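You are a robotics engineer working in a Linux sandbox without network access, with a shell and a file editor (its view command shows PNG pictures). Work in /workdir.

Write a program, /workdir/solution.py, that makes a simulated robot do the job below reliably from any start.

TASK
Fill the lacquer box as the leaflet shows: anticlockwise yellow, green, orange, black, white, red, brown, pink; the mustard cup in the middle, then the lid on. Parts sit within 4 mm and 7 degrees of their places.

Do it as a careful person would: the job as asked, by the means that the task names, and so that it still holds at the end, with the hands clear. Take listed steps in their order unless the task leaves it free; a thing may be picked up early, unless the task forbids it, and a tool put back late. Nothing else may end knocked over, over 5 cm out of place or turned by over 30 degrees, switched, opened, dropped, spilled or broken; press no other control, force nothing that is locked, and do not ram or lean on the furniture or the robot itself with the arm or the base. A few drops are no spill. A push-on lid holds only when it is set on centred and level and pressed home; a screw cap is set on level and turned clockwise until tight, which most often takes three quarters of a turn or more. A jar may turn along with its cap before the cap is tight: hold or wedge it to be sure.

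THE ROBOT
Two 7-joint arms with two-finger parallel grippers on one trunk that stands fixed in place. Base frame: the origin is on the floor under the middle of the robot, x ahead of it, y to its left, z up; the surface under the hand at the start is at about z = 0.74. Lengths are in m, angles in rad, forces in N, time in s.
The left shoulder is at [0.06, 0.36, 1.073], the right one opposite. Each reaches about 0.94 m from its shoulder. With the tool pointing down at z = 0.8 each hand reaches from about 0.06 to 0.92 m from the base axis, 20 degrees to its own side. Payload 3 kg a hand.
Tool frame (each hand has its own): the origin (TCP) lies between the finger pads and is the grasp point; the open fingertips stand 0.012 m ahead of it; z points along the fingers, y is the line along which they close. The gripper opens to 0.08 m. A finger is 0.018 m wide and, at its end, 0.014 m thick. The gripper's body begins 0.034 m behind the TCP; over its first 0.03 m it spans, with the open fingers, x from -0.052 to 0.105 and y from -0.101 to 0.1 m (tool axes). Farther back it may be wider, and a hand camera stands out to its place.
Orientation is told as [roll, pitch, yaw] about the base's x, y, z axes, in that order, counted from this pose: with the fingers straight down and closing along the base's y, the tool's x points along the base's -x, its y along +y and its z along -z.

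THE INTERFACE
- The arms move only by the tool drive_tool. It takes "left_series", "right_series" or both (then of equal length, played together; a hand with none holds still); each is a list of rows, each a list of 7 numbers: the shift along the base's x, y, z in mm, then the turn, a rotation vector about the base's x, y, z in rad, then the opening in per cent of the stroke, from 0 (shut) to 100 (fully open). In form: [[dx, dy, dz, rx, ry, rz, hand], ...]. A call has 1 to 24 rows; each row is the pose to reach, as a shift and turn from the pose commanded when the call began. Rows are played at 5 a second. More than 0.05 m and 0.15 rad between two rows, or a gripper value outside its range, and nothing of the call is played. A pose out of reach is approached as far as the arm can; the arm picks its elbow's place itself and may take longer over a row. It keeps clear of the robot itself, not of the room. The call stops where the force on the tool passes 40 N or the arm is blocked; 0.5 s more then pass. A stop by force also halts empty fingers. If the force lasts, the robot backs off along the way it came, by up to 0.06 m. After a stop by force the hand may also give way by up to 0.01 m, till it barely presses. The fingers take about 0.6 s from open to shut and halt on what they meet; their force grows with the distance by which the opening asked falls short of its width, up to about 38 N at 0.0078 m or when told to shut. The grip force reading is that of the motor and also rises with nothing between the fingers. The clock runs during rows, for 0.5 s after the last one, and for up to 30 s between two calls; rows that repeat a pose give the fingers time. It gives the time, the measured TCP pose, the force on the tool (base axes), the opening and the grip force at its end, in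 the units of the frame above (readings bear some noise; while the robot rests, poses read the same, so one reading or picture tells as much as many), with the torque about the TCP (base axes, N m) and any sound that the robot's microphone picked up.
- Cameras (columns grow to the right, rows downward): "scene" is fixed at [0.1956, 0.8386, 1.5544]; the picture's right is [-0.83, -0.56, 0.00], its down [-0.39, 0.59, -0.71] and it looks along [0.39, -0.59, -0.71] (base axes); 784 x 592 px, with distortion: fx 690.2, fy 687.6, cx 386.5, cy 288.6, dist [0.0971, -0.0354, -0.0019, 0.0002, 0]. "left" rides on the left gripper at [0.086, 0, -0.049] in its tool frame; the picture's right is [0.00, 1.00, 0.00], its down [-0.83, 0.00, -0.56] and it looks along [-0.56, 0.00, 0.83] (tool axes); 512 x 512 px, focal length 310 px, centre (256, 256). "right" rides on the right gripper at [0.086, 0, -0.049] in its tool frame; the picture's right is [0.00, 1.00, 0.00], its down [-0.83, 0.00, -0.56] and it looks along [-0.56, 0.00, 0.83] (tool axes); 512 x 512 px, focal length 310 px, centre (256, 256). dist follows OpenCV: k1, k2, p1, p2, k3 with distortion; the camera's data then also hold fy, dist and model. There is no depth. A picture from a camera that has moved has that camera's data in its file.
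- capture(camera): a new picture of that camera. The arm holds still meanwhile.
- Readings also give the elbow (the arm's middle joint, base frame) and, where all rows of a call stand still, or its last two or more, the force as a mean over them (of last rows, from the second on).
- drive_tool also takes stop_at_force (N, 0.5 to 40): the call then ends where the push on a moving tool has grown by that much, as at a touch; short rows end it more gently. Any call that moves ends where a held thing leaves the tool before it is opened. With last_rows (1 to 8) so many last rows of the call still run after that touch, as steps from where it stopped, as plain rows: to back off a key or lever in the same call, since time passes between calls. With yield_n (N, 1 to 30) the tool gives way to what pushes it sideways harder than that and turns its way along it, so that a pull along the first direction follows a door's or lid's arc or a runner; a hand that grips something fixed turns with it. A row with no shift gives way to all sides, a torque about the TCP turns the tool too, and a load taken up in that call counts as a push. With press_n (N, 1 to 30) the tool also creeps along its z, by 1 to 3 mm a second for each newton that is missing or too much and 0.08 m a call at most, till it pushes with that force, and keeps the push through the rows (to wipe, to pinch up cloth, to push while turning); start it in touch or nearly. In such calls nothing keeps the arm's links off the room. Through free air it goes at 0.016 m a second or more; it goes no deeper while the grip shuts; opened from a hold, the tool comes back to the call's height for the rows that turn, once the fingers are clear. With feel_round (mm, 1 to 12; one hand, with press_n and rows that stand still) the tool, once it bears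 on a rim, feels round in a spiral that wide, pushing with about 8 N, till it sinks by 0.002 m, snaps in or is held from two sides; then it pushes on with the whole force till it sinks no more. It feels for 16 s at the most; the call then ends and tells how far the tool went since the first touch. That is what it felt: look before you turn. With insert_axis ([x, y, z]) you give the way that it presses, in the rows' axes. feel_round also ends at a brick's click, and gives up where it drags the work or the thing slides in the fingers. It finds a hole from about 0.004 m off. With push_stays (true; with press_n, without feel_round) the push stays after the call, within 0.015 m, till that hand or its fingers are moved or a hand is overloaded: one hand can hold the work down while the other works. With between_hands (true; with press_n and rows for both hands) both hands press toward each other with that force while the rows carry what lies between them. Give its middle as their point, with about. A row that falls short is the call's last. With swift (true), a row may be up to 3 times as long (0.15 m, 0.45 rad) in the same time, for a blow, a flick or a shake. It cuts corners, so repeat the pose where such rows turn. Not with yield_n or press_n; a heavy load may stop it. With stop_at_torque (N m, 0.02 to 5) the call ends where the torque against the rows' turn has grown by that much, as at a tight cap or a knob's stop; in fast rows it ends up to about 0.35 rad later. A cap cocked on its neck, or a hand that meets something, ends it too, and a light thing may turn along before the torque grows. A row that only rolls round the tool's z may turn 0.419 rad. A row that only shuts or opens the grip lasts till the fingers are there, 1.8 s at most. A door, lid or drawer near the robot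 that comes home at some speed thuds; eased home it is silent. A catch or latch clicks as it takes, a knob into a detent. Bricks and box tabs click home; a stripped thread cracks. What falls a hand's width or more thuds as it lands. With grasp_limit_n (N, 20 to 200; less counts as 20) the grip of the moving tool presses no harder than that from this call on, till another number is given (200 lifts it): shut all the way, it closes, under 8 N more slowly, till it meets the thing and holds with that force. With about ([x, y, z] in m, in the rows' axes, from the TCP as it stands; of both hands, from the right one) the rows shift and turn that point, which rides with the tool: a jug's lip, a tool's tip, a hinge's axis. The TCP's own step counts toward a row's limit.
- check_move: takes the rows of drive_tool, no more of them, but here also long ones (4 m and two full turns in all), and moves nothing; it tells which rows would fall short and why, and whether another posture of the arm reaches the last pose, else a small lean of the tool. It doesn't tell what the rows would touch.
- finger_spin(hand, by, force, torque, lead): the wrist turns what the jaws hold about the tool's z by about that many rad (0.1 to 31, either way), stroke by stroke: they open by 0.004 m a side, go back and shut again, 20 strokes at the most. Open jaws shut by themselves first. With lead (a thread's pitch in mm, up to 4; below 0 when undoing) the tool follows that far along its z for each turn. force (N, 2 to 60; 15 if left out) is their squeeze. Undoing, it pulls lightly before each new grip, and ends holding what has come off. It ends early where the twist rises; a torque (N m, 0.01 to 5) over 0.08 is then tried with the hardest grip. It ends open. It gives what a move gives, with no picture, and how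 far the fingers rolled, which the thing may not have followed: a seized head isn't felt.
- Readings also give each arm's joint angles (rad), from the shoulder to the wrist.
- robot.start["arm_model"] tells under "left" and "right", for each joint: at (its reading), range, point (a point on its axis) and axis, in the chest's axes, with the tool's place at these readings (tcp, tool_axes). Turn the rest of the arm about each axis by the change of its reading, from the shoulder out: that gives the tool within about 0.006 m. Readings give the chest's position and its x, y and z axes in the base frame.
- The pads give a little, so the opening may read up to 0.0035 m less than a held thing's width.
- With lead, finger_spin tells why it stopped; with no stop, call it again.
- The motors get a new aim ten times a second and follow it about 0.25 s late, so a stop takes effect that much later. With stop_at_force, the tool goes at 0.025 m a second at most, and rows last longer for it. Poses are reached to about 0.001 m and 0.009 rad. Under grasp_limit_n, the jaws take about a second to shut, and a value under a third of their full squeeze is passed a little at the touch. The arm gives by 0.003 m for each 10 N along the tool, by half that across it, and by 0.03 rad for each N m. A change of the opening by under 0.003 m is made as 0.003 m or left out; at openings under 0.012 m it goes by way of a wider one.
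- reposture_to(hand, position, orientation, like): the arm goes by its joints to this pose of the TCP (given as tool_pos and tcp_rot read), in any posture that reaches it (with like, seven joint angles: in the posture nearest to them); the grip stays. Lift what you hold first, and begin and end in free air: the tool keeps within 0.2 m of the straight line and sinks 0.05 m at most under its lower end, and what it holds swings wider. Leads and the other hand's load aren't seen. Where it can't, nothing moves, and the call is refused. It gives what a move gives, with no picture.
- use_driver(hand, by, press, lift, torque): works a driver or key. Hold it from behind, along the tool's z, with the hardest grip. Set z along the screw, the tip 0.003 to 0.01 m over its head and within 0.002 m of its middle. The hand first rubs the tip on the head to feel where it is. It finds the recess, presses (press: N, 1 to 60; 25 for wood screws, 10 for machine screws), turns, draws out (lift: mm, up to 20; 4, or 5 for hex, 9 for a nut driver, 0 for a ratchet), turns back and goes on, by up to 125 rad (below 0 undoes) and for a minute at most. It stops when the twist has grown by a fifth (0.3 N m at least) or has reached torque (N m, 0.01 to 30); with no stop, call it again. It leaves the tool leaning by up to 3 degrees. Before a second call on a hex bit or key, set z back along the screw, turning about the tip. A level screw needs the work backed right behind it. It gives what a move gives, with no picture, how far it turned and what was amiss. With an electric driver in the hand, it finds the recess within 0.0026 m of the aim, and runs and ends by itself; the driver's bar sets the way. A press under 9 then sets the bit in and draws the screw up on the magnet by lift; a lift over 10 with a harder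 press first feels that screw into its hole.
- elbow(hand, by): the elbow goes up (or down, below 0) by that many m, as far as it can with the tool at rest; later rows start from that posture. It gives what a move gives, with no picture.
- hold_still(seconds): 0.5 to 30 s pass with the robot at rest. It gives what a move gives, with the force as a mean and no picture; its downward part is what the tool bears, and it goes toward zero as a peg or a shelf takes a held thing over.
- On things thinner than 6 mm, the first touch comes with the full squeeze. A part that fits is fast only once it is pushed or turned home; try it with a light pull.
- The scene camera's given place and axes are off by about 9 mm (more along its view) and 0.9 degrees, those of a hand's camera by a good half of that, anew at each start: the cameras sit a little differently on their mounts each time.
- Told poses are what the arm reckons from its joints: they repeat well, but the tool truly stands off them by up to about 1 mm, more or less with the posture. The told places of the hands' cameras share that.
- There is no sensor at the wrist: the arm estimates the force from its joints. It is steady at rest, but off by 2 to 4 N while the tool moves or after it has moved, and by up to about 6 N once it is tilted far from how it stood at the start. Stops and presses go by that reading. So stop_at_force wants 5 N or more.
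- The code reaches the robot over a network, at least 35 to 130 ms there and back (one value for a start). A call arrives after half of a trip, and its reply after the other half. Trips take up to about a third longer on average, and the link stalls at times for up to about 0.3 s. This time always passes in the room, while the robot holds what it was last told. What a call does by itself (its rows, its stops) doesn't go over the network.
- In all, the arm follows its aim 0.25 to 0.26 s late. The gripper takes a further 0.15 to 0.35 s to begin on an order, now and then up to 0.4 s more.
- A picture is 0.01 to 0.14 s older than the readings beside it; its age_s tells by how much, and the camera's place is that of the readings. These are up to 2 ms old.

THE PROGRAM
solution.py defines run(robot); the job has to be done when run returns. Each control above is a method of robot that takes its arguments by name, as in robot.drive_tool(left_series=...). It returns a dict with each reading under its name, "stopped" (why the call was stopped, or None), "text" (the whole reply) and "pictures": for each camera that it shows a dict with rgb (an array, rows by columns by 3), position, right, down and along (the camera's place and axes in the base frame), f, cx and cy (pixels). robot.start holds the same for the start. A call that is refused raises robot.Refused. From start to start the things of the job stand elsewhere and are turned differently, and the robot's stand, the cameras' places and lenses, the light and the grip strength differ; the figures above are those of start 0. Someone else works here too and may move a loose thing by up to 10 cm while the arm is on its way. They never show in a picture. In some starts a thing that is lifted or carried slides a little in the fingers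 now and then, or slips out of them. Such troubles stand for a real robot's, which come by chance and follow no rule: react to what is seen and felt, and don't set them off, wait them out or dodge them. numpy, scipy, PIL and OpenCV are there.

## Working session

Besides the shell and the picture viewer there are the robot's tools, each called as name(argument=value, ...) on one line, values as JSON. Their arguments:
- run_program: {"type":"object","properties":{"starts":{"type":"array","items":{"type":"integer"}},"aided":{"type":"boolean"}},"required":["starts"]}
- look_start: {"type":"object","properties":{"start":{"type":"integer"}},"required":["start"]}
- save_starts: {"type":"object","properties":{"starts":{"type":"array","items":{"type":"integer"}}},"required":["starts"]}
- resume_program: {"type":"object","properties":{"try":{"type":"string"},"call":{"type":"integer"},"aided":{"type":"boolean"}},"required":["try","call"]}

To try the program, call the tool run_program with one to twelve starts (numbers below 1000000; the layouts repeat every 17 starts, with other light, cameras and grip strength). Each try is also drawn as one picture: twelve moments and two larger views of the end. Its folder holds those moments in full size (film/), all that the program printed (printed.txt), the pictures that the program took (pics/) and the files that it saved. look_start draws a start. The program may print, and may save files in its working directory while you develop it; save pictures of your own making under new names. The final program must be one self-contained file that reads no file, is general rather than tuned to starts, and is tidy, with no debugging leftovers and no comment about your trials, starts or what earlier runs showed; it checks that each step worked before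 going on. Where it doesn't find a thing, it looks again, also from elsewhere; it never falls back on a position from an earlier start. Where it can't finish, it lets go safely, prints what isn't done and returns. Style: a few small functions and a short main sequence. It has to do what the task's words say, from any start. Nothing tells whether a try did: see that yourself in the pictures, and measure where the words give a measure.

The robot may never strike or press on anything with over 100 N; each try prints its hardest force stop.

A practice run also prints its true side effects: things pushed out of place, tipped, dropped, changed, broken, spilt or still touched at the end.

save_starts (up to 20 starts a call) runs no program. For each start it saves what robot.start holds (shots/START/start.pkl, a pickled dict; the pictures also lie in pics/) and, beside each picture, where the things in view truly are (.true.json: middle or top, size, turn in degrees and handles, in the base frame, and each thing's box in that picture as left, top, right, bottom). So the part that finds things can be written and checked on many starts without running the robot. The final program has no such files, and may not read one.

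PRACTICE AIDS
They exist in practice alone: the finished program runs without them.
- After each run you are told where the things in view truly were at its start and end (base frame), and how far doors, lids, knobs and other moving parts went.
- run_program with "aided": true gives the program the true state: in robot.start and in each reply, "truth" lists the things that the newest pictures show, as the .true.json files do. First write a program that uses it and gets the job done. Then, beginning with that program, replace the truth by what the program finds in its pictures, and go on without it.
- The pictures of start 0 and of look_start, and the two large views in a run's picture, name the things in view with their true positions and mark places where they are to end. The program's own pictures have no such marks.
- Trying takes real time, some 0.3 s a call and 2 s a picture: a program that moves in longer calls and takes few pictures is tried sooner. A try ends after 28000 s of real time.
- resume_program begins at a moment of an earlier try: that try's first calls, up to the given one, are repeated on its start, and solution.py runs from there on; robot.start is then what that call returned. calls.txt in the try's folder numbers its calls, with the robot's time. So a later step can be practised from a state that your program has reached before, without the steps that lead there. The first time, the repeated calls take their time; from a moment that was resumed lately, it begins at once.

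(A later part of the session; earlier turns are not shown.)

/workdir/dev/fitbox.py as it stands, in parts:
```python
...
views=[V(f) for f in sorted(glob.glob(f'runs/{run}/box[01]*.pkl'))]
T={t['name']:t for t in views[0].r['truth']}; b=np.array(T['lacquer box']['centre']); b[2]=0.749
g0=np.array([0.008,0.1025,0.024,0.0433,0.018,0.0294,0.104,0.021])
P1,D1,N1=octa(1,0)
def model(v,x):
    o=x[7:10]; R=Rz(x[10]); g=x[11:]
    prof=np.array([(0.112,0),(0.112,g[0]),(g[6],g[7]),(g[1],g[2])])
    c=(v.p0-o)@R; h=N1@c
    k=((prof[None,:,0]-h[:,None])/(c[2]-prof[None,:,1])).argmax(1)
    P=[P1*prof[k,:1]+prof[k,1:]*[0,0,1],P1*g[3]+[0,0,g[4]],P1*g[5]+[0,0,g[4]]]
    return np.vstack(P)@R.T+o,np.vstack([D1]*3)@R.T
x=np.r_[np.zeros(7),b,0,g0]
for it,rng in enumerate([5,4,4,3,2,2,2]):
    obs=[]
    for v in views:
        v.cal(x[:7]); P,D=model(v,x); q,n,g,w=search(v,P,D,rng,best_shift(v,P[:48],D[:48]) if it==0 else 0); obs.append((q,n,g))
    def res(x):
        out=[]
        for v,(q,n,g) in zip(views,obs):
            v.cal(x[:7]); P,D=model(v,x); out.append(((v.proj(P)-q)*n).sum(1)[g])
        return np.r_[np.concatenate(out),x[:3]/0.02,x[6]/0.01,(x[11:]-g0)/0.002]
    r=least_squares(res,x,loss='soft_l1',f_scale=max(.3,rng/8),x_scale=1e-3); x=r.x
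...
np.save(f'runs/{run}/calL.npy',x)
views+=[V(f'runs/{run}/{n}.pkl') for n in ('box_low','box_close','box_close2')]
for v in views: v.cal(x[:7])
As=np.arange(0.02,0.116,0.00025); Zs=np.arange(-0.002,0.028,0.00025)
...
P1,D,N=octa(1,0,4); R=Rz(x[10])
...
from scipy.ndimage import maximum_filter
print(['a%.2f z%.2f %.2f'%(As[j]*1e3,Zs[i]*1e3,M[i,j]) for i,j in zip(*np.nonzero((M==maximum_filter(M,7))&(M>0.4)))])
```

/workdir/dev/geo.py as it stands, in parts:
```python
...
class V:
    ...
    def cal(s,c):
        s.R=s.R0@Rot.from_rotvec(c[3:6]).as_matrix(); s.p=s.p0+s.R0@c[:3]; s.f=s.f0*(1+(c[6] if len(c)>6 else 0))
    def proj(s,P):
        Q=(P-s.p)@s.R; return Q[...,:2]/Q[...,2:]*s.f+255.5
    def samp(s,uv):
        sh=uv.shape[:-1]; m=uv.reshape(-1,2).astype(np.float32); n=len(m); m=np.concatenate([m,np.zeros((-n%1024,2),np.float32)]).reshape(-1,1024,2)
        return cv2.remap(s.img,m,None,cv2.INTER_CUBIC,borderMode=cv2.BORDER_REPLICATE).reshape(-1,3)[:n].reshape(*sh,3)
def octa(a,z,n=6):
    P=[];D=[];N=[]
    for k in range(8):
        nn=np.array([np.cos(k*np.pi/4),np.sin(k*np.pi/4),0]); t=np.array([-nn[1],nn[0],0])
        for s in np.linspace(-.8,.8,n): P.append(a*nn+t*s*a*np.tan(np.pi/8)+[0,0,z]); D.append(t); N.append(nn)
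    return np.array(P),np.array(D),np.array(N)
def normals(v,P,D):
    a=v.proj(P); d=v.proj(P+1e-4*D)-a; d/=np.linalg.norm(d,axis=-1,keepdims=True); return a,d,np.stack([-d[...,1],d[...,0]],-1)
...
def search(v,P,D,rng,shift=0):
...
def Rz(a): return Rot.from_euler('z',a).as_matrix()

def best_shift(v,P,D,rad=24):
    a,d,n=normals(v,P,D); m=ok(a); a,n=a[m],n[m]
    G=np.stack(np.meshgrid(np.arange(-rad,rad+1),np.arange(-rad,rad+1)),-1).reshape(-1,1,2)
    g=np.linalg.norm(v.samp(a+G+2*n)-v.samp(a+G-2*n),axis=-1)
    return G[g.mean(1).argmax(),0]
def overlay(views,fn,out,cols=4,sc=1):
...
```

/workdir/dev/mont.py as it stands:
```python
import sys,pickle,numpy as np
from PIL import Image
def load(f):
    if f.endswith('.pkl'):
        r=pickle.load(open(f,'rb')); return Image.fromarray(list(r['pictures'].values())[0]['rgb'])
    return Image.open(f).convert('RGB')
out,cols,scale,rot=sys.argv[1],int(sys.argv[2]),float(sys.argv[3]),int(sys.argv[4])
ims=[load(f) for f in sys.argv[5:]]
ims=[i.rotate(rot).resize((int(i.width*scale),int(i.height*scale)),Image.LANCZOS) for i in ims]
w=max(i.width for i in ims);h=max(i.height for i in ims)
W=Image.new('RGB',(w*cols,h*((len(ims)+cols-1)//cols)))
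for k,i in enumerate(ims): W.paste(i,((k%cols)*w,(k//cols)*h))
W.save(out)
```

View /workdir/pics/prof_004_start7.png

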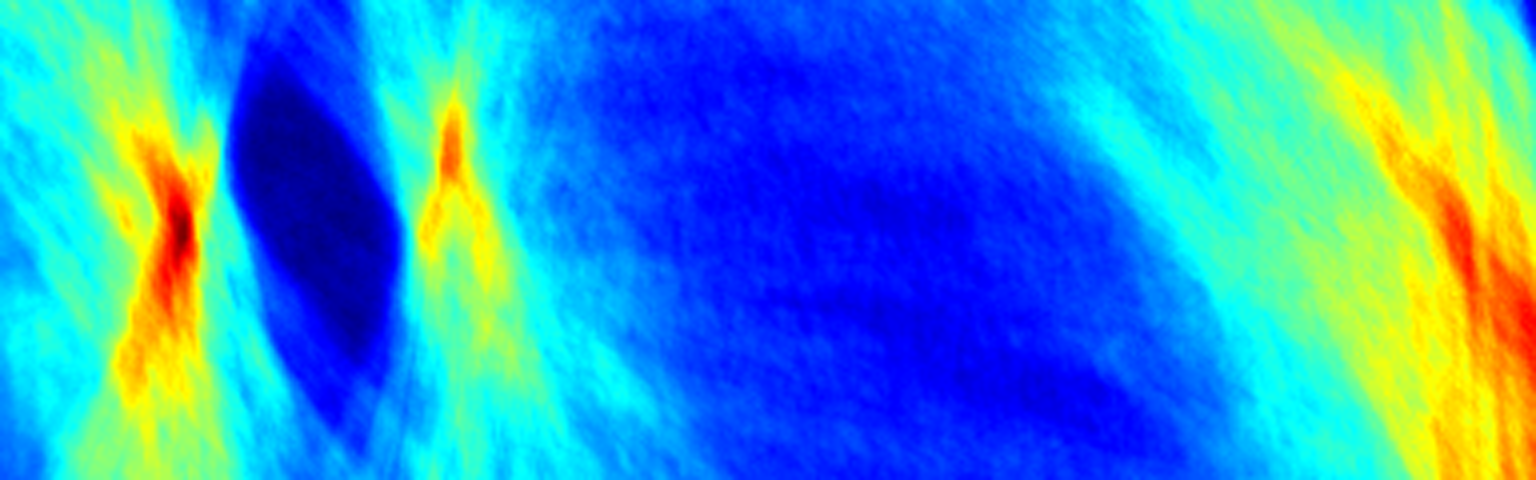

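```bash
cd /workdir; python3 - <<'EOF'
s=open('dev/fitbox.py').read()
s=s.replace("g0=np.array([0.008,0.1025,0.024,0.0433,0.018,0.0294,0.104,0.021])","g0=np.array([0.0115,0.102,0.024,0.0433,0.0213,0.0294,0.1055,0.0215,0.003])\nviews+=[V(f'runs/{run}/{n}.pkl') for n in ('box_low','box_close','box_close2')]")
s=s.replace("prof=np.array([(0.112,0),","prof=np.array([(0.112,g[8]),")
s=s.replace("views+=[V(f'runs/{run}/{n}.pkl') for n in ('box_low','box_close','box_close2')]\nfor v in views: v.cal","for v in views: v.cal")
s=s.replace("[5,4,4,3,2,2,2]","[4,4,4,3,2,2,2]").replace("    for v in views:\n        v.cal(x[:7]); P,D=model(v,x); q,n,g,w=search(v,P,D,rng,best_shift(v,P[:48],D[:48]) if it==0 else 0); obs.append((q,n,g))",
"    for v in views[:11 if it<2 else 99]:\n        v.cal(x[:7]); P,D=model(v,x); q,n,g,w=search(v,P,D,rng,best_shift(v,P,D) if it==0 else 0); obs.append((q,n,g&(((P-v.p)@v.R[:,2])>0.02)))")
s=s.replace("x[6]/0.01,","x[6]/0.002,x[3:6]/0.01,(x[9]-0.749)/0.00003,")
s=s.replace("(M==maximum_filter(M,7))&(M>0.4)","(M==maximum_filter(M,9))&(M>0.72)")
open('dev/fitbox.py','w').write(s)
EOF
for r in 004_start7 004_start12 004_start0; do python3 dev/fitbox.py $r ; done; python3 -c "
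import cv2,numpy as np
a=[cv2.imread(f'pics/prof_004_start{s}.png') for s in (0,7,12)]
cv2.imwrite('pics/a.png',np.hstack([a[0][:,:480]]+[x[:,-400:] for x in a]))"
```

```text
2 1823 0.3 [-4.   3.6  7.9] [ 0.61  0.3  -0.47] -0.0166 [ 0.2  0.4 -0. ] 0.9 [  2.72  96.03  18.65  45.22  23.24  30.61 105.93  11.13 -19.55]
['a111.25 z6.25 0.74', 'a106.25 z11.25 0.91', 'a106.00 z13.25 0.90', 'a29.00 z20.00 0.84', 'a45.25 z23.00 1.00', 'a30.50 z23.50 1.00', 'a110.25 z23.75 0.92', 'a108.75 z25.75 0.89', 'a107.00 z26.00 0.93']
2 1889 0.3 [ 0.  -0.3  1.5] [-0.2   0.03 -0.23] 0.0011 [0.2 1.  0. ] -0.02 [ 11.34 101.97  24.72  43.22  21.98  29.31 105.3   21.27   3.88]
['a105.00 z6.50 0.76', 'a101.75 z9.50 0.88', 'a112.00 z9.50 0.75', 'a112.00 z11.75 0.77', 'a101.00 z12.75 0.91', 'a27.75 z19.00 0.82', 'a106.00 z21.00 0.90', 'a29.50 z22.00 0.99', 'a43.25 z22.00 1.00', 'a102.50 z23.50 0.90', 'a104.00 z23.50 0.90']
2 1896 0.27 [-5.3  2.2  1.8] [ 0.27 -0.09  0.43] 0.0021 [ 0.2 -0.1  0. ] -0.12 [ 10.69 102.08  22.76  43.27  20.85  29.36 103.87  22.36   3.12]
['a101.75 z9.00 0.85', 'a112.25 z9.00 0.74', 'a112.00 z10.50 0.76', 'a101.50 z11.00 0.87', 'a27.75 z18.00 0.82', 'a29.50 z20.75 0.97', 'a43.25 z20.75 1.00', 'a105.75 z21.00 0.89', 'a104.25 z22.50 0.88', 'a102.50 z23.00 0.90']
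```

View /workdir/pics/a.png

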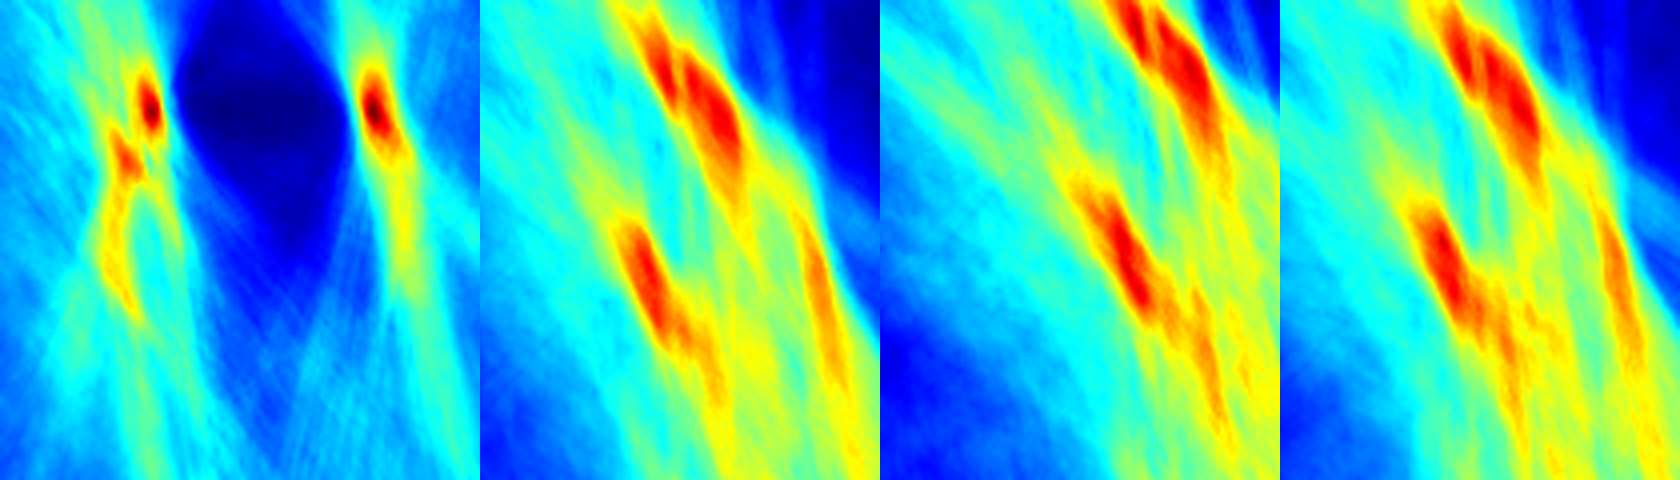

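```bash
cd /workdir; python3 dev/mont.py pics/a.png 3 1.2 180 runs/004_start{0,7,12}/box01.pkl; python3 -c "
import pickle
for s in (0,7,12):
    r=pickle.load(open(f'runs/004_start{s}/box01.pkl','rb')); p=r['pictures']['left']; print({k:v for k,v in p.items() if k!='rgb'}, r['state']['left_tool_pos'],[t for t in r['truth'] if t['name']=='lacquer box'])"
```

```text
{'position': array([0.6551, 0.2754, 0.9807]), 'right': array([-6.1e-03,  1.0e+00,  8.0e-04]), 'down': array([ 1.    ,  0.0061, -0.0011]), 'along': array([-1.1e-03,  8.0e-04, -1.0e+00]), 'f': 309.8, 'cx': 256.0, 'cy': 256.0, 'age_s': 0.022} [0.6982, 0.2752, 0.8923] [{'name': 'lacquer box', 'centre': [0.655, 0.275, 0.761], 'size': [0.224, 0.224, 0.024], 'yaw': -90.0, 'tilt': 0, 'foot_top_z': [0.749, 0.773]}]
{'position': array([0.6541, 0.1255, 0.9802]), 'right': array([-0.0021,  1.    ,  0.0028]), 'down': array([1.    , 0.0021, 0.0014]), 'along': array([ 0.0014,  0.0028, -1.    ]), 'f': 309.8, 'cx': 256.0, 'cy': 256.0, 'age_s': 0.043} [0.6982, 0.1251, 0.8918] [{'name': 'lacquer box', 'centre': [0.655, 0.125, 0.761], 'size': [0.224, 0.224, 0.024], 'yaw': -90.0, 'tilt': 0, 'foot_top_z': [0.749, 0.773]}]
{'position': array([0.6866, 0.2259, 0.9936]), 'right': array([ 0.0022,  1.    , -0.0014]), 'down': array([ 0.9982, -0.002 ,  0.0606]), 'along': array([ 0.0606, -0.0015, -0.9982]), 'f': 309.8, 'cx': 256.0, 'cy': 256.0, 'age_s': 0.048} [0.7356, 0.2249, 0.9085] [{'name': 'lacquer box', 'centre': [0.705, 0.225, 0.761], 'size': [0.224, 0.224, 0.024], 'yaw': -90.0, 'tilt': 0, 'foot_top_z': [0.749, 0.773]}]
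```

View /workdir/pics/a.png

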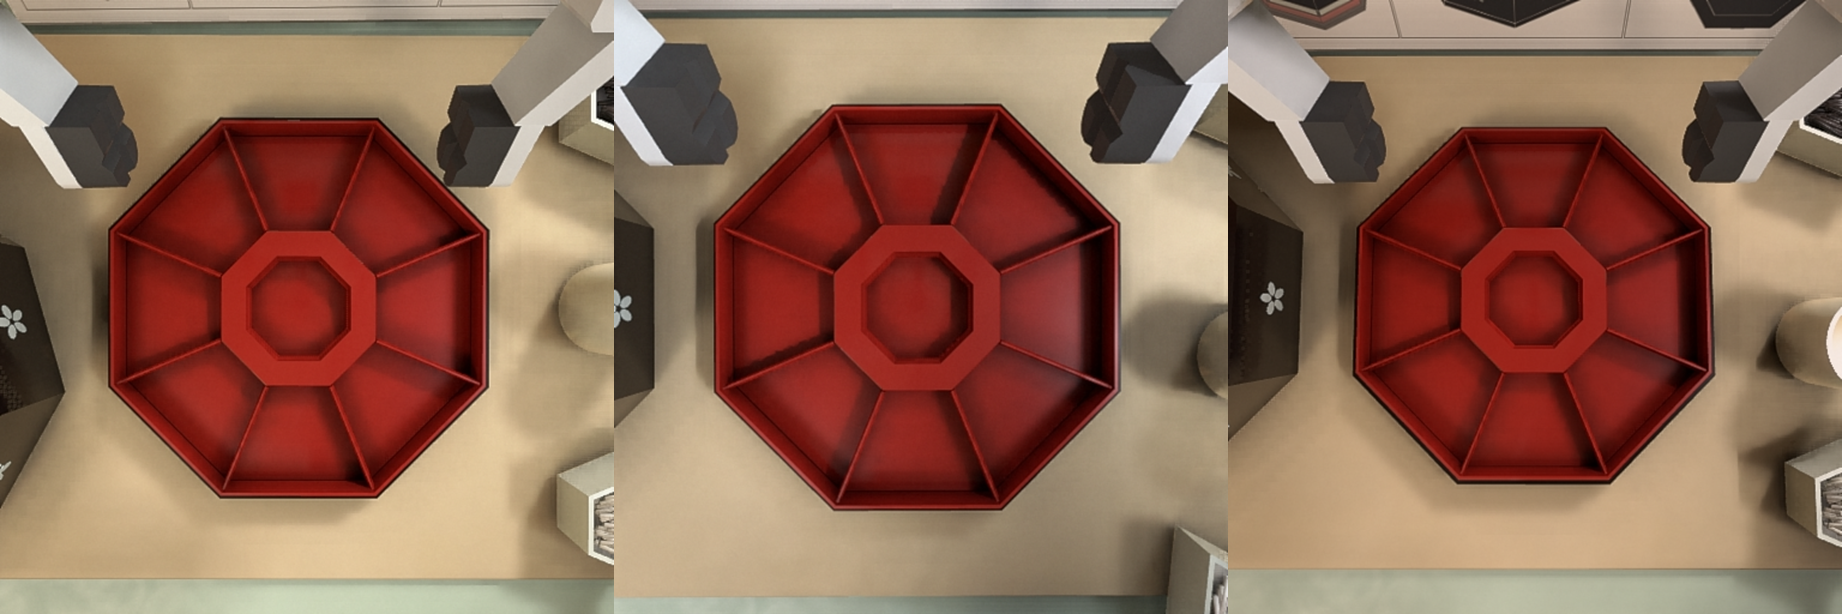

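```bash
cd /workdir; python3 - <<'EOF'
import pickle,cv2,numpy as np
ims=[]
for s,n in ((12,'fing100'),(12,'fing35'),(12,'fing0')):
    r=pickle.load(open(f'runs/004_start{s}/{n}.pkl','rb')); print(r['state']['left_finger_gap'])
    ims.append(cv2.resize(r['pictures']['left']['rgb'][337:,:,::-1],None,fx=3,fy=3,interpolation=cv2.INTER_CUBIC))
cv2.imwrite('pics/a.png',np.vstack(ims))
EOF
```

```text
0.0799
0.0279
0.0
```

View /workdir/pics/a.png

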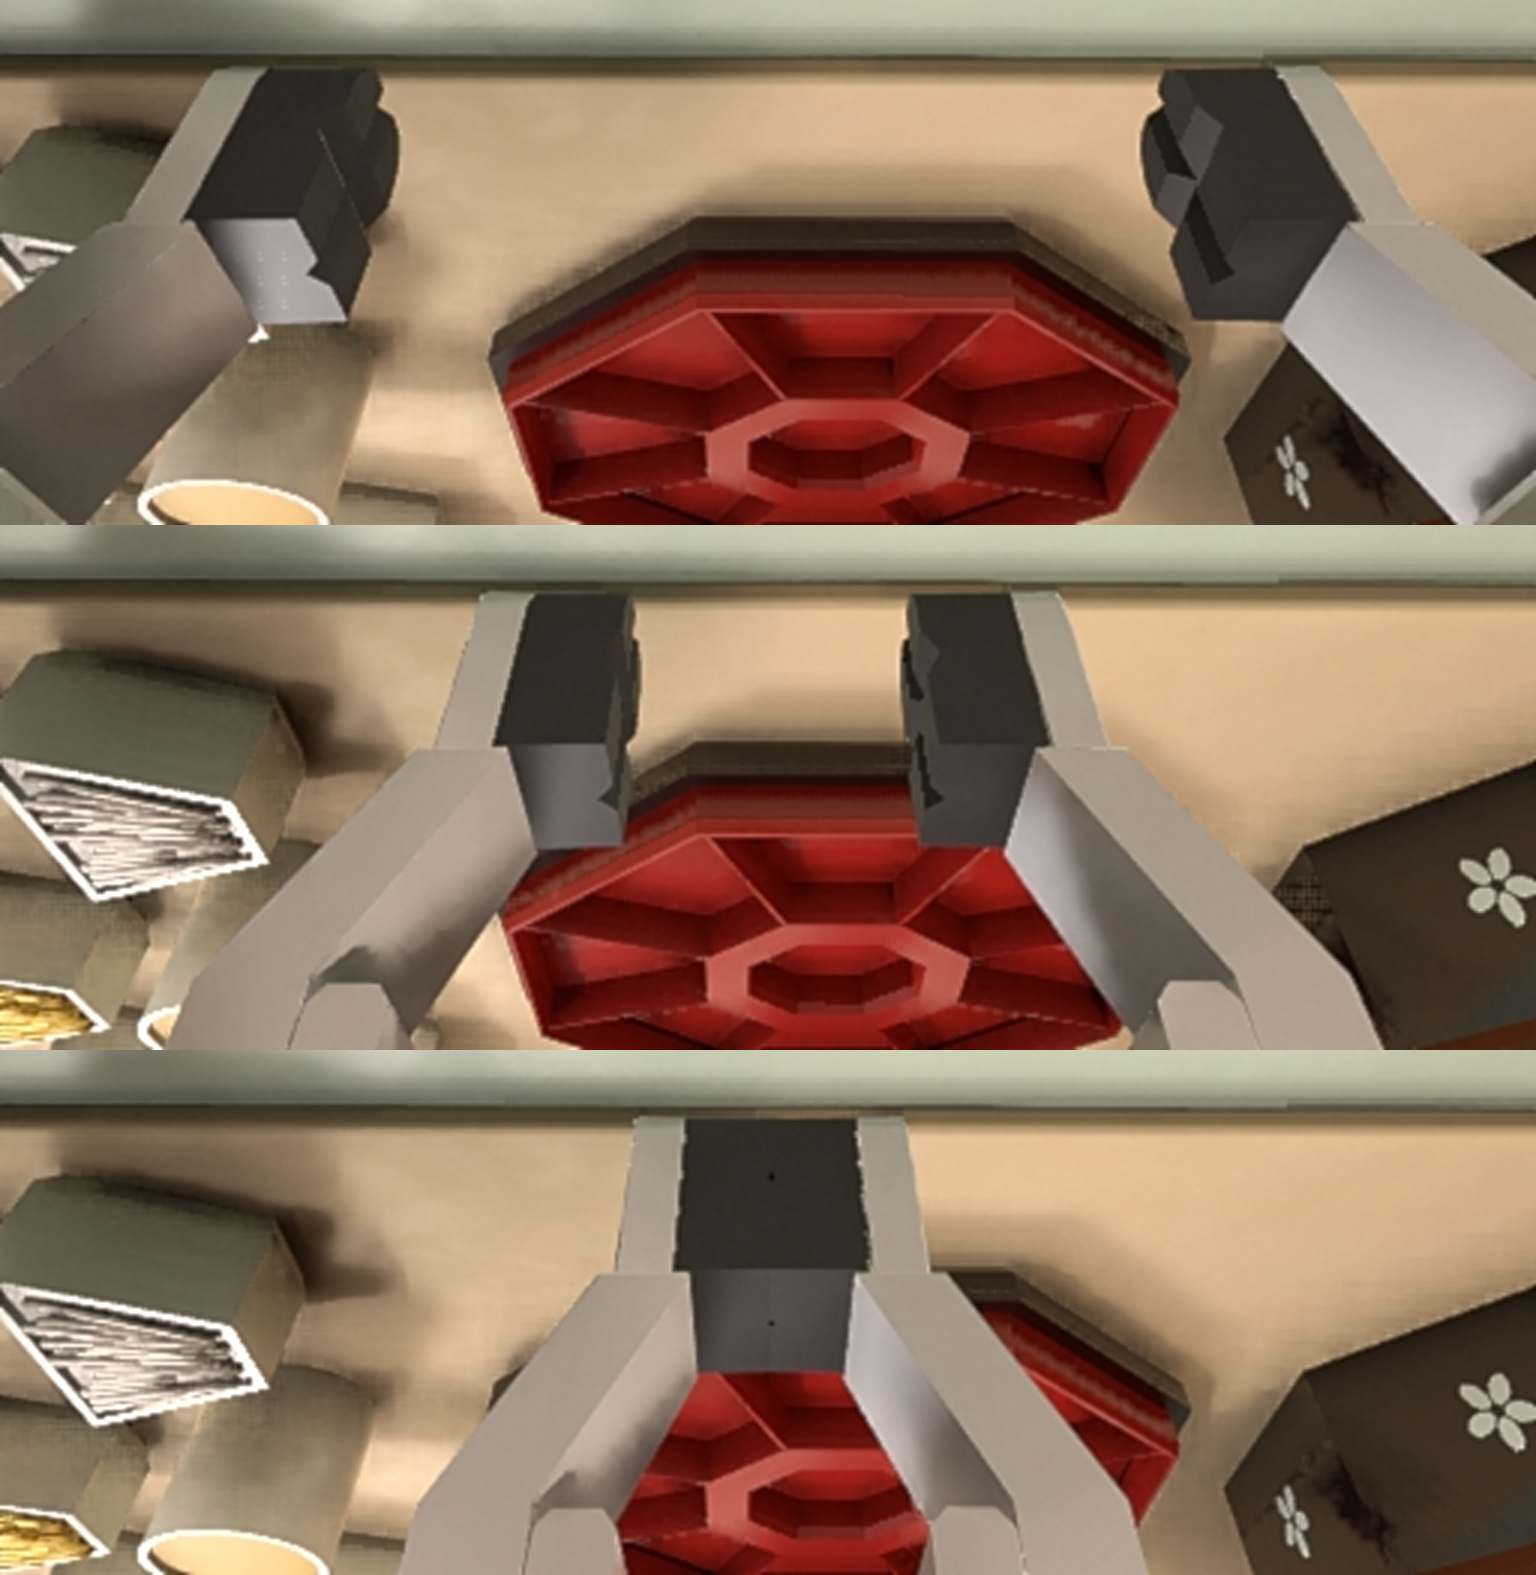

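```bash
cd /workdir; cat > dev/tri.py <<'EOF'
import sys; sys.path.insert(0,'dev')
from geo import *
c=np.load('runs/004_start12/calL.npy')
Rc=np.array([[0,1,0],[-0.8275,0,-0.5615],[-0.5615,0,0.8275]]).T; pc=np.array([0.086,0,-0.049])
v=V('runs/004_start12/fing100.pkl'); st=v.r['state']
Rt=Rot.from_euler('xyz',st['left_tcp_rot']).as_matrix()@np.diag([-1.,1,-1]); print((Rt.T@v.R0).round(4), Rt.T@(v.p0-st['left_tool_pos']))
R=Rc@Rot.from_rotvec(c[3:6]).as_matrix(); p=pc+Rc@c[:3]
pts={'tip_out':[(1318,67),(216,70),(1056,592),(481,593),(904,1117),(637,1118)],
'tip_pad':[(1278,68),(266,68),(1011,592),(530,593),(857,1118),(685,1119)],
'tip_in':[(1165,69),(372,68),(912,594),(628,594),None,None],
'top_out':[(1418,222),(125,222),(1107,747),(436,747),(930,1272),(615,1273)],
'top_pad':[(1361,222),(186,219),(1046,744),(495,744),(871,1269),(674,1269)],
'far_fing':[(1283,321),(256,324),(1005,848),(537,849),(845,1372),(697,1373)],
'far_in':[(1194,319),(347,321),(920,847),(621,847),None,None],
'slant0':[(1445,224),(105,225),(1127,747),(416,749),(946,1273),(596,1274)],
'slant1':[None,None,(1347,968),(192,975),(1128,1497),(418,1505)],
'farslant1':[(1460,523),(68,523),None,None,None,None],}
gaps=[.0799,.0279,0]
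for k,L in pts.items():
    def res(X):
        o=[]
        for i,q in enumerate(L):
            if q is None: continue
            P=np.array([X[0],(X[1]+gaps[i//2]/2)*(1-2*(i%2)),X[2]]); Q=(P-p)@R
            o+=list(Q[:2]/Q[2]*309.8+256-np.array([q[0]/3,(q[1]-525*(i//2))/3+337]))
        if k=='farslant1': o.append((X[0]+0.0095)*1e4)
        return o
    r=least_squares(res,[0,0.01,0]); print(k,(r.x*1e3).round(2),np.abs(r.fun).max().round(2))
EOF
python3 dev/tri.py
```

```text
[[-1.000e-03 -8.270e-01 -5.622e-01]
 [ 1.000e+00 -8.000e-04 -6.000e-04]
 [-0.000e+00 -5.622e-01  8.270e-01]] [ 0.08639385  0.00082775 -0.04812575]
tip_out [10.36 13.16  9.24] 2.58
tip_pad [10.81  8.53  8.88] 3.13
tip_in [ 5.52  0.56 12.8 ] 1.26
top_out [10.96 13.15 -6.25] 3.55
top_pad [11.17  8.28 -6.15] 3.17
far_fing [-5.    7.   -6.78] 3.36
far_in [-8.56  0.24 -5.01] 1.8
slant0 [11.75 14.43 -6.82] 3.79
slant1 [ 16.71  22.26 -23.98] 2.8
farslant1 [ -9.5   17.14 -20.14] 0.84
```

```bash
cd /workdir; python3 - <<'EOF'
import sys; sys.path.insert(0,'dev')
from geo import *
Rc=np.array([[0,1,0],[-0.8275,0,-0.5615],[-0.5615,0,0.8275]]).T
for run in ('004_start0','004_start7','004_start12'):
  for side in ('left','right'):
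    o=[]
    for f in glob.glob(f'runs/{run}/*.pkl'):
        if 'scene' in f: continue
        v=V(f); st=v.r['state']
        if v.r['side']!=side: continue
        Rt=Rot.from_euler('xyz',st[side+'_tcp_rot']).as_matrix()@np.diag([-1.,1,-1])
        o.append(np.r_[Rt.T@(v.p0-st[side+'_tool_pos'])*1e3,Rot.from_matrix(Rc.T@Rt.T@v.R0).as_rotvec()*1e3])
    o=np.array(o); print(run,side,o.mean(0).round(2),o.std(0).round(2))
o=[]
for s in range(17):
    st=pickle.load(open(f'shots/{s}/start.pkl','rb'))
    for side in ('left','right'):
        p=st['pictures'][side]; A=np.array([p['right'],p['down'],p['along']]).T
        Rt=Rot.from_euler('xyz',st[side+'_tcp_rot']).as_matrix()@np.diag([-1.,1,-1])
        o.append(np.r_[Rt.T@(p['position']-st[side+'_tool_pos'])*1e3,Rot.from_matrix(Rc.T@Rt.T@A).as_rotvec()*1e3])
o=np.array(o); print(o.mean(0).round(2),o.std(0).round(2))
EOF
sed -i 's/if q is None: continue/if q is None or i>3: continue/' dev/tri.py; python3 dev/tri.py | tail -10
```

```text
004_start0 left [ 8.570e+01  3.200e-01 -4.835e+01 -4.300e-01  3.000e-02 -1.280e+00] [0.48 0.48 0.22 0.99 0.98 0.94]
004_start0 right [ 8.615e+01  1.100e-01 -4.831e+01  0.000e+00 -1.000e-02 -7.900e-01] [0.29 0.29 0.29 1.31 1.11 1.18]
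004_start7 left [ 86.03   0.46 -48.37  -1.07   0.09   0.1 ] [0.46 0.43 0.18 0.81 0.84 0.64]
004_start7 right [ 8.623e+01 -5.000e-02 -4.845e+01 -1.590e+00 -3.000e-01  5.700e-01] [0.32 0.44 0.17 0.9  1.15 0.76]
004_start12 left [ 86.14   0.42 -48.2   -0.91  -0.33   1.2 ] [0.57 0.5  0.18 0.56 0.6  0.65]
004_start12 right [ 8.634e+01 -1.000e-02 -4.844e+01 -1.070e+00 -8.700e-01  1.180e+00] [0.49 0.48 0.43 0.48 0.79 0.67]
[ 8.600e+01 -3.000e-02 -4.824e+01 -1.110e+00 -2.700e-01 -5.700e-01] [0.52 0.52 0.47 0.9  1.06 1.19]
tip_out [ 8.31 14.42 10.78] 1.38
tip_pad [ 8.91  9.6  10.35] 1.98
tip_in [ 5.52  0.56 12.8 ] 1.26
top_out [ 9.46 14.1  -5.41] 2.05
top_pad [ 9.85  9.01 -5.43] 2.7
far_fing [-6.86  7.82 -5.95] 1.95
far_in [-8.56  0.24 -5.01] 1.8
slant0 [10.18 15.44 -5.96] 3.23
slant1 [-748482.94  395236.44  258741.24] 1.88
farslant1 [ -9.5   17.14 -20.14] 0.84
```

```bash
cd /workdir; cat > dev/joint.py <<'EOF'
import sys; sys.path.insert(0,'dev')
from geo import *
from scipy.sparse import lil_matrix
Rc=np.array([[0,1,0],[-0.8270,0,-0.5622],[-0.5622,0,0.8270]]).T; pc=np.array([0.086,0,-0.0483])
names='xa y1 y2 zt xb y3 y4 zp y5 xc y6 xd y7 y8 y9'.split()
f0=np.array([8.7,14.3,9.4,10.8,8.9,14.1,9,-5.5,7.7,9.3,15.4,9.8,26,17.2,7.7])*1e-3
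def fseg(f):
    xa,y1,y2,zt,xb,y3,y4,zp,y5,xc,y6,xd,y7,y8,y9=f
    return np.array([[(xa,0.001,zt),(xa,y1,zt)],[(xa,y2,zt),(xb,y4,zp)],[(xa,y1,zt),(xb,y3,zp)],[(xb,y5,zp),(-xb,y5,zp)],[(-xb,0,zp),(-xb,y5,zp)],[(xc,y6,zp),(xd,y7,-0.02)],[(-xc,y9,zp),(-xd,y8,-0.02)]])
def fmodel(f,gap,n=5):
    S=fseg(f)+[0,gap/2,0]; S=np.concatenate([S,S*[1,-1,1]]); t=np.linspace(.2,.8,n)[None,:,None]
    D=S[:,1]-S[:,0]; return (S[:,:1]+t*D[:,None]).reshape(-1,3),np.repeat(D/np.linalg.norm(D,axis=1,keepdims=True),n,0)
def toolview(v): v.R0=Rc; v.p0=pc; v.cal(np.zeros(7)); return v
def inimg(uv): return (uv>4).all(-1)&(uv<507).all(-1)
import geo
def fsearch(v,P,D,rng):
    o=geo.ok; geo.ok=inimg; r=search(v,P,D,rng); geo.ok=o; return r
def coarse(vs,gaps):
    best=(0,None)
    G=np.stack(np.meshgrid(np.arange(-12,12.1,.6),np.arange(-12,12.1,.6),np.arange(-20,20.1,1.5)),-1).reshape(-1,3)*1e-3
    sc=0
    for v,g in zip(vs,gaps):
        P,D=fmodel(f0,g,2); v.cal(np.zeros(7)); a,d,n=normals(v,P,D)
        Q=(P-pc)@Rc-G[:,None]; uv=Q[...,:2]/Q[...,2:]*v.f+255.5
        sc=sc+(np.minimum(np.linalg.norm(v.samp(uv+1.5*n)-v.samp(uv-1.5*n),axis=-1),.2)*inimg(uv)).mean(1)
    return np.r_[G[sc.argmax()],0,0,0]
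g0=np.array([0.011,0.102,0.0237,0.04325,0.0214,0.0294,0.106,0.0205,0.003,0.104])
P1,D1,N1=octa(1,0,4)
def bmodel(v,b,g):
    o=b[:3]; R=Rz(b[3])
    prof=np.array([(0.112,g[8]),(0.112,g[0]),(g[6],g[7]),(g[9],g[2])])
    c=(v.p0-o)@R; h=N1@c
    k=((prof[None,:,0]-h[:,None])/(c[2]-prof[None,:,1])).argmax(1)
    P=[P1*prof[k,:1]+prof[k,1:]*[0,0,1],P1*g[3]+[0,0,g[4]],P1*g[5]+[0,0,g[4]]]
    return np.vstack(P)@R.T+o,np.vstack([D1]*3)@R.T
if __name__=='__main__':
  runs=['004_start0','004_start7','004_start12']; S=[]
  for run in runs:
    fv=[toolview(V(f'runs/{run}/fing{k}.pkl')) for k in (100,70,35)]; gaps=[v.r['state']['left_finger_gap'] for v in fv]
    bv=[V(f) for f in sorted(glob.glob(f'runs/{run}/box*.pkl'))]
    T={t['name']:t for t in bv[0].r['truth']}; b=np.r_[T['lacquer box']['centre'][:2],0.749,0]
    c=coarse(fv,gaps); print(run,c*1e3); S.append((fv,gaps,bv,b,c))
  nb=len(S[0][2]); per=10+6*nb
  x=np.r_[f0,g0,np.concatenate([np.r_[s[4],s[3],np.zeros(6*nb)] for s in S])]; n0=len(f0)+len(g0)
  def each(x):
    f=x[:len(f0)]; g=x[len(f0):n0]
    for i,(fv,gaps,bv,b0,_) in enumerate(S):
        y=x[n0+i*per:n0+(i+1)*per]
        for v,gap in zip(fv,gaps): v.cal(y[:6]); yield (v,*fmodel(f,gap),True)
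        for j,v in enumerate(bv): v.cal(y[:6]+y[10+6*j:16+6*j]); yield (v,*bmodel(v,y[6:10],g),False)
  for it,rng in enumerate([5,4,3,2,2,2]):
    obs=[]
    for v,P,D,isf in each(x):
        q,n,g,w=(fsearch if isf else search)(v,P,D,rng); obs.append((q,n,g&(((P-v.p)@v.R[:,2])>0.02)))
    def res(x):
        out=[((v.proj(P)-q)*n).sum(1)[g] for (v,P,D,isf),(q,n,g) in zip(each(x),obs)]
        pr=[(x[:n0]-np.r_[f0,g0])/0.002*.3]
        for i,s in enumerate(S):
            y=x[n0+i*per:n0+(i+1)*per]; pr+=[y[:3]/0.008*.3,y[3:6]/0.007*.3,(y[6:10]-s[3])/[.0005,.0005,.0003,.002],(y[10:].reshape(-1,6)/([.0004]*3+[.001]*3)).ravel()*.7]
        return np.concatenate(out),np.concatenate(pr),out
    for k in range(3):
        r,p,out=res(x); w=1/np.sqrt(1+(r/max(.3,rng/6))**2); F=lambda x:(lambda a:np.r_[a[0]*w,a[1]])(res(x)); r0=F(x)
        if k==0: J=np.array([(F(x+1e-6*e)-r0)/1e-6 for e in np.eye(len(x))]).T; w0=w
        Jk=J.copy(); Jk[:len(w)]*=(w/w0)[:,None]
        x=x-np.linalg.lstsq(Jk,r0,rcond=None)[0]
    print(rng,np.median(np.abs(r)).round(3))
  print(dict(zip(names,(x[:len(f0)]*1e3).round(2).tolist()))); print((x[len(f0):n0]*1e3).round(2))
  for i,s in enumerate(S):
    y=x[n0+i*per:n0+(i+1)*per]; print((y[:3]*1e3).round(1),np.degrees(y[3:6]).round(2),((y[6:10]-s[3])*1e3).round(1),(y[10:].reshape(-1,6).std(0)*1e3).round(2)); np.save(f'runs/{runs[i]}/calL.npy',y[:10])
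  print([float(np.median(np.abs(o)).round(2)) for o in out])
  np.save('dev/joint.npy',x[:n0])
  fv=S[1][0]+S[2][0]; gp=dict(zip(fv,S[1][1]+S[2][1]))
  overlay(fv,lambda v:fmodel(x[:len(f0)],gp[v])[0],'pics/a.png',1,2)
  im=cv2.imread('pics/a.png'); im=[im[k*1024:k*1024+340] for k in range(6)]; cv2.imwrite('pics/a.png',np.hstack([np.vstack(im[:3]),np.vstack(im[3:])]))
EOF
time python3 dev/joint.py
```

```text
004_start0 [-5.4  2.4  2.5  0.   0.   0. ]
004_start7 [-3.   1.2 14.5  0.   0.   0. ]
004_start12 [-7.10542736e-15  1.20000000e+00  1.00000000e+00  0.00000000e+00
  0.00000000e+00  0.00000000e+00]
5 0.207
4 0.171
3 0.167
2 0.159
2 0.157
2 0.156
{'xa': 9.01, 'y1': 14.11, 'y2': 9.24, 'zt': 10.11, 'xb': 8.16, 'y3': 14.78, 'y4': 9.71, 'zp': -5.27, 'y5': 8.05, 'xc': 9.37, 'y6': 15.17, 'xd': 10.14, 'y7': 24.28, 'y8': 16.45, 'y9': 8.02}
[ 11.15 102.    23.25  43.22  21.72  29.33 107.77  18.32   4.1  103.57]
[-4.5  2.5  2.1] [ 0.28 -0.31  0.24] [ 0.2  0.1 -0.3  0. ] [0.27 0.14 0.18 0.29 0.48 0.09]
[-2.1  1.7 15. ] [ 0.2  -0.22  0.32] [ 0.2  0.4 -0.  -0.3] [0.08 0.09 0.13 0.24 0.16 0.1 ]
[-0.7  0.6  1.3] [ 0.02  0.2  -0.12] [ 0.2  0.8  0.3 -0.8] [0.23 0.22 0.14 0.29 0.34 0.13]
[0.28, 0.24, 0.37, 0.17, 0.13, 0.18, 0.13, 0.19, 0.11, 0.15, 0.13, 0.18, 0.13, 0.13, 0.17, 0.25, 0.22, 0.32, 0.29, 0.28, 0.15, 0.12, 0.13, 0.14, 0.12, 0.13, 0.13, 0.17, 0.15, 0.12, 0.13, 0.2, 0.21, 0.26, 0.25, 0.24, 0.16, 0.16, 0.14, 0.13, 0.12, 0.12, 0.13, 0.15, 0.11, 0.11, 0.12, 0.11, 0.2, 0.21, 0.19]
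real	0m9.712s
user	0m11.126s
sys	0m0.556s
```

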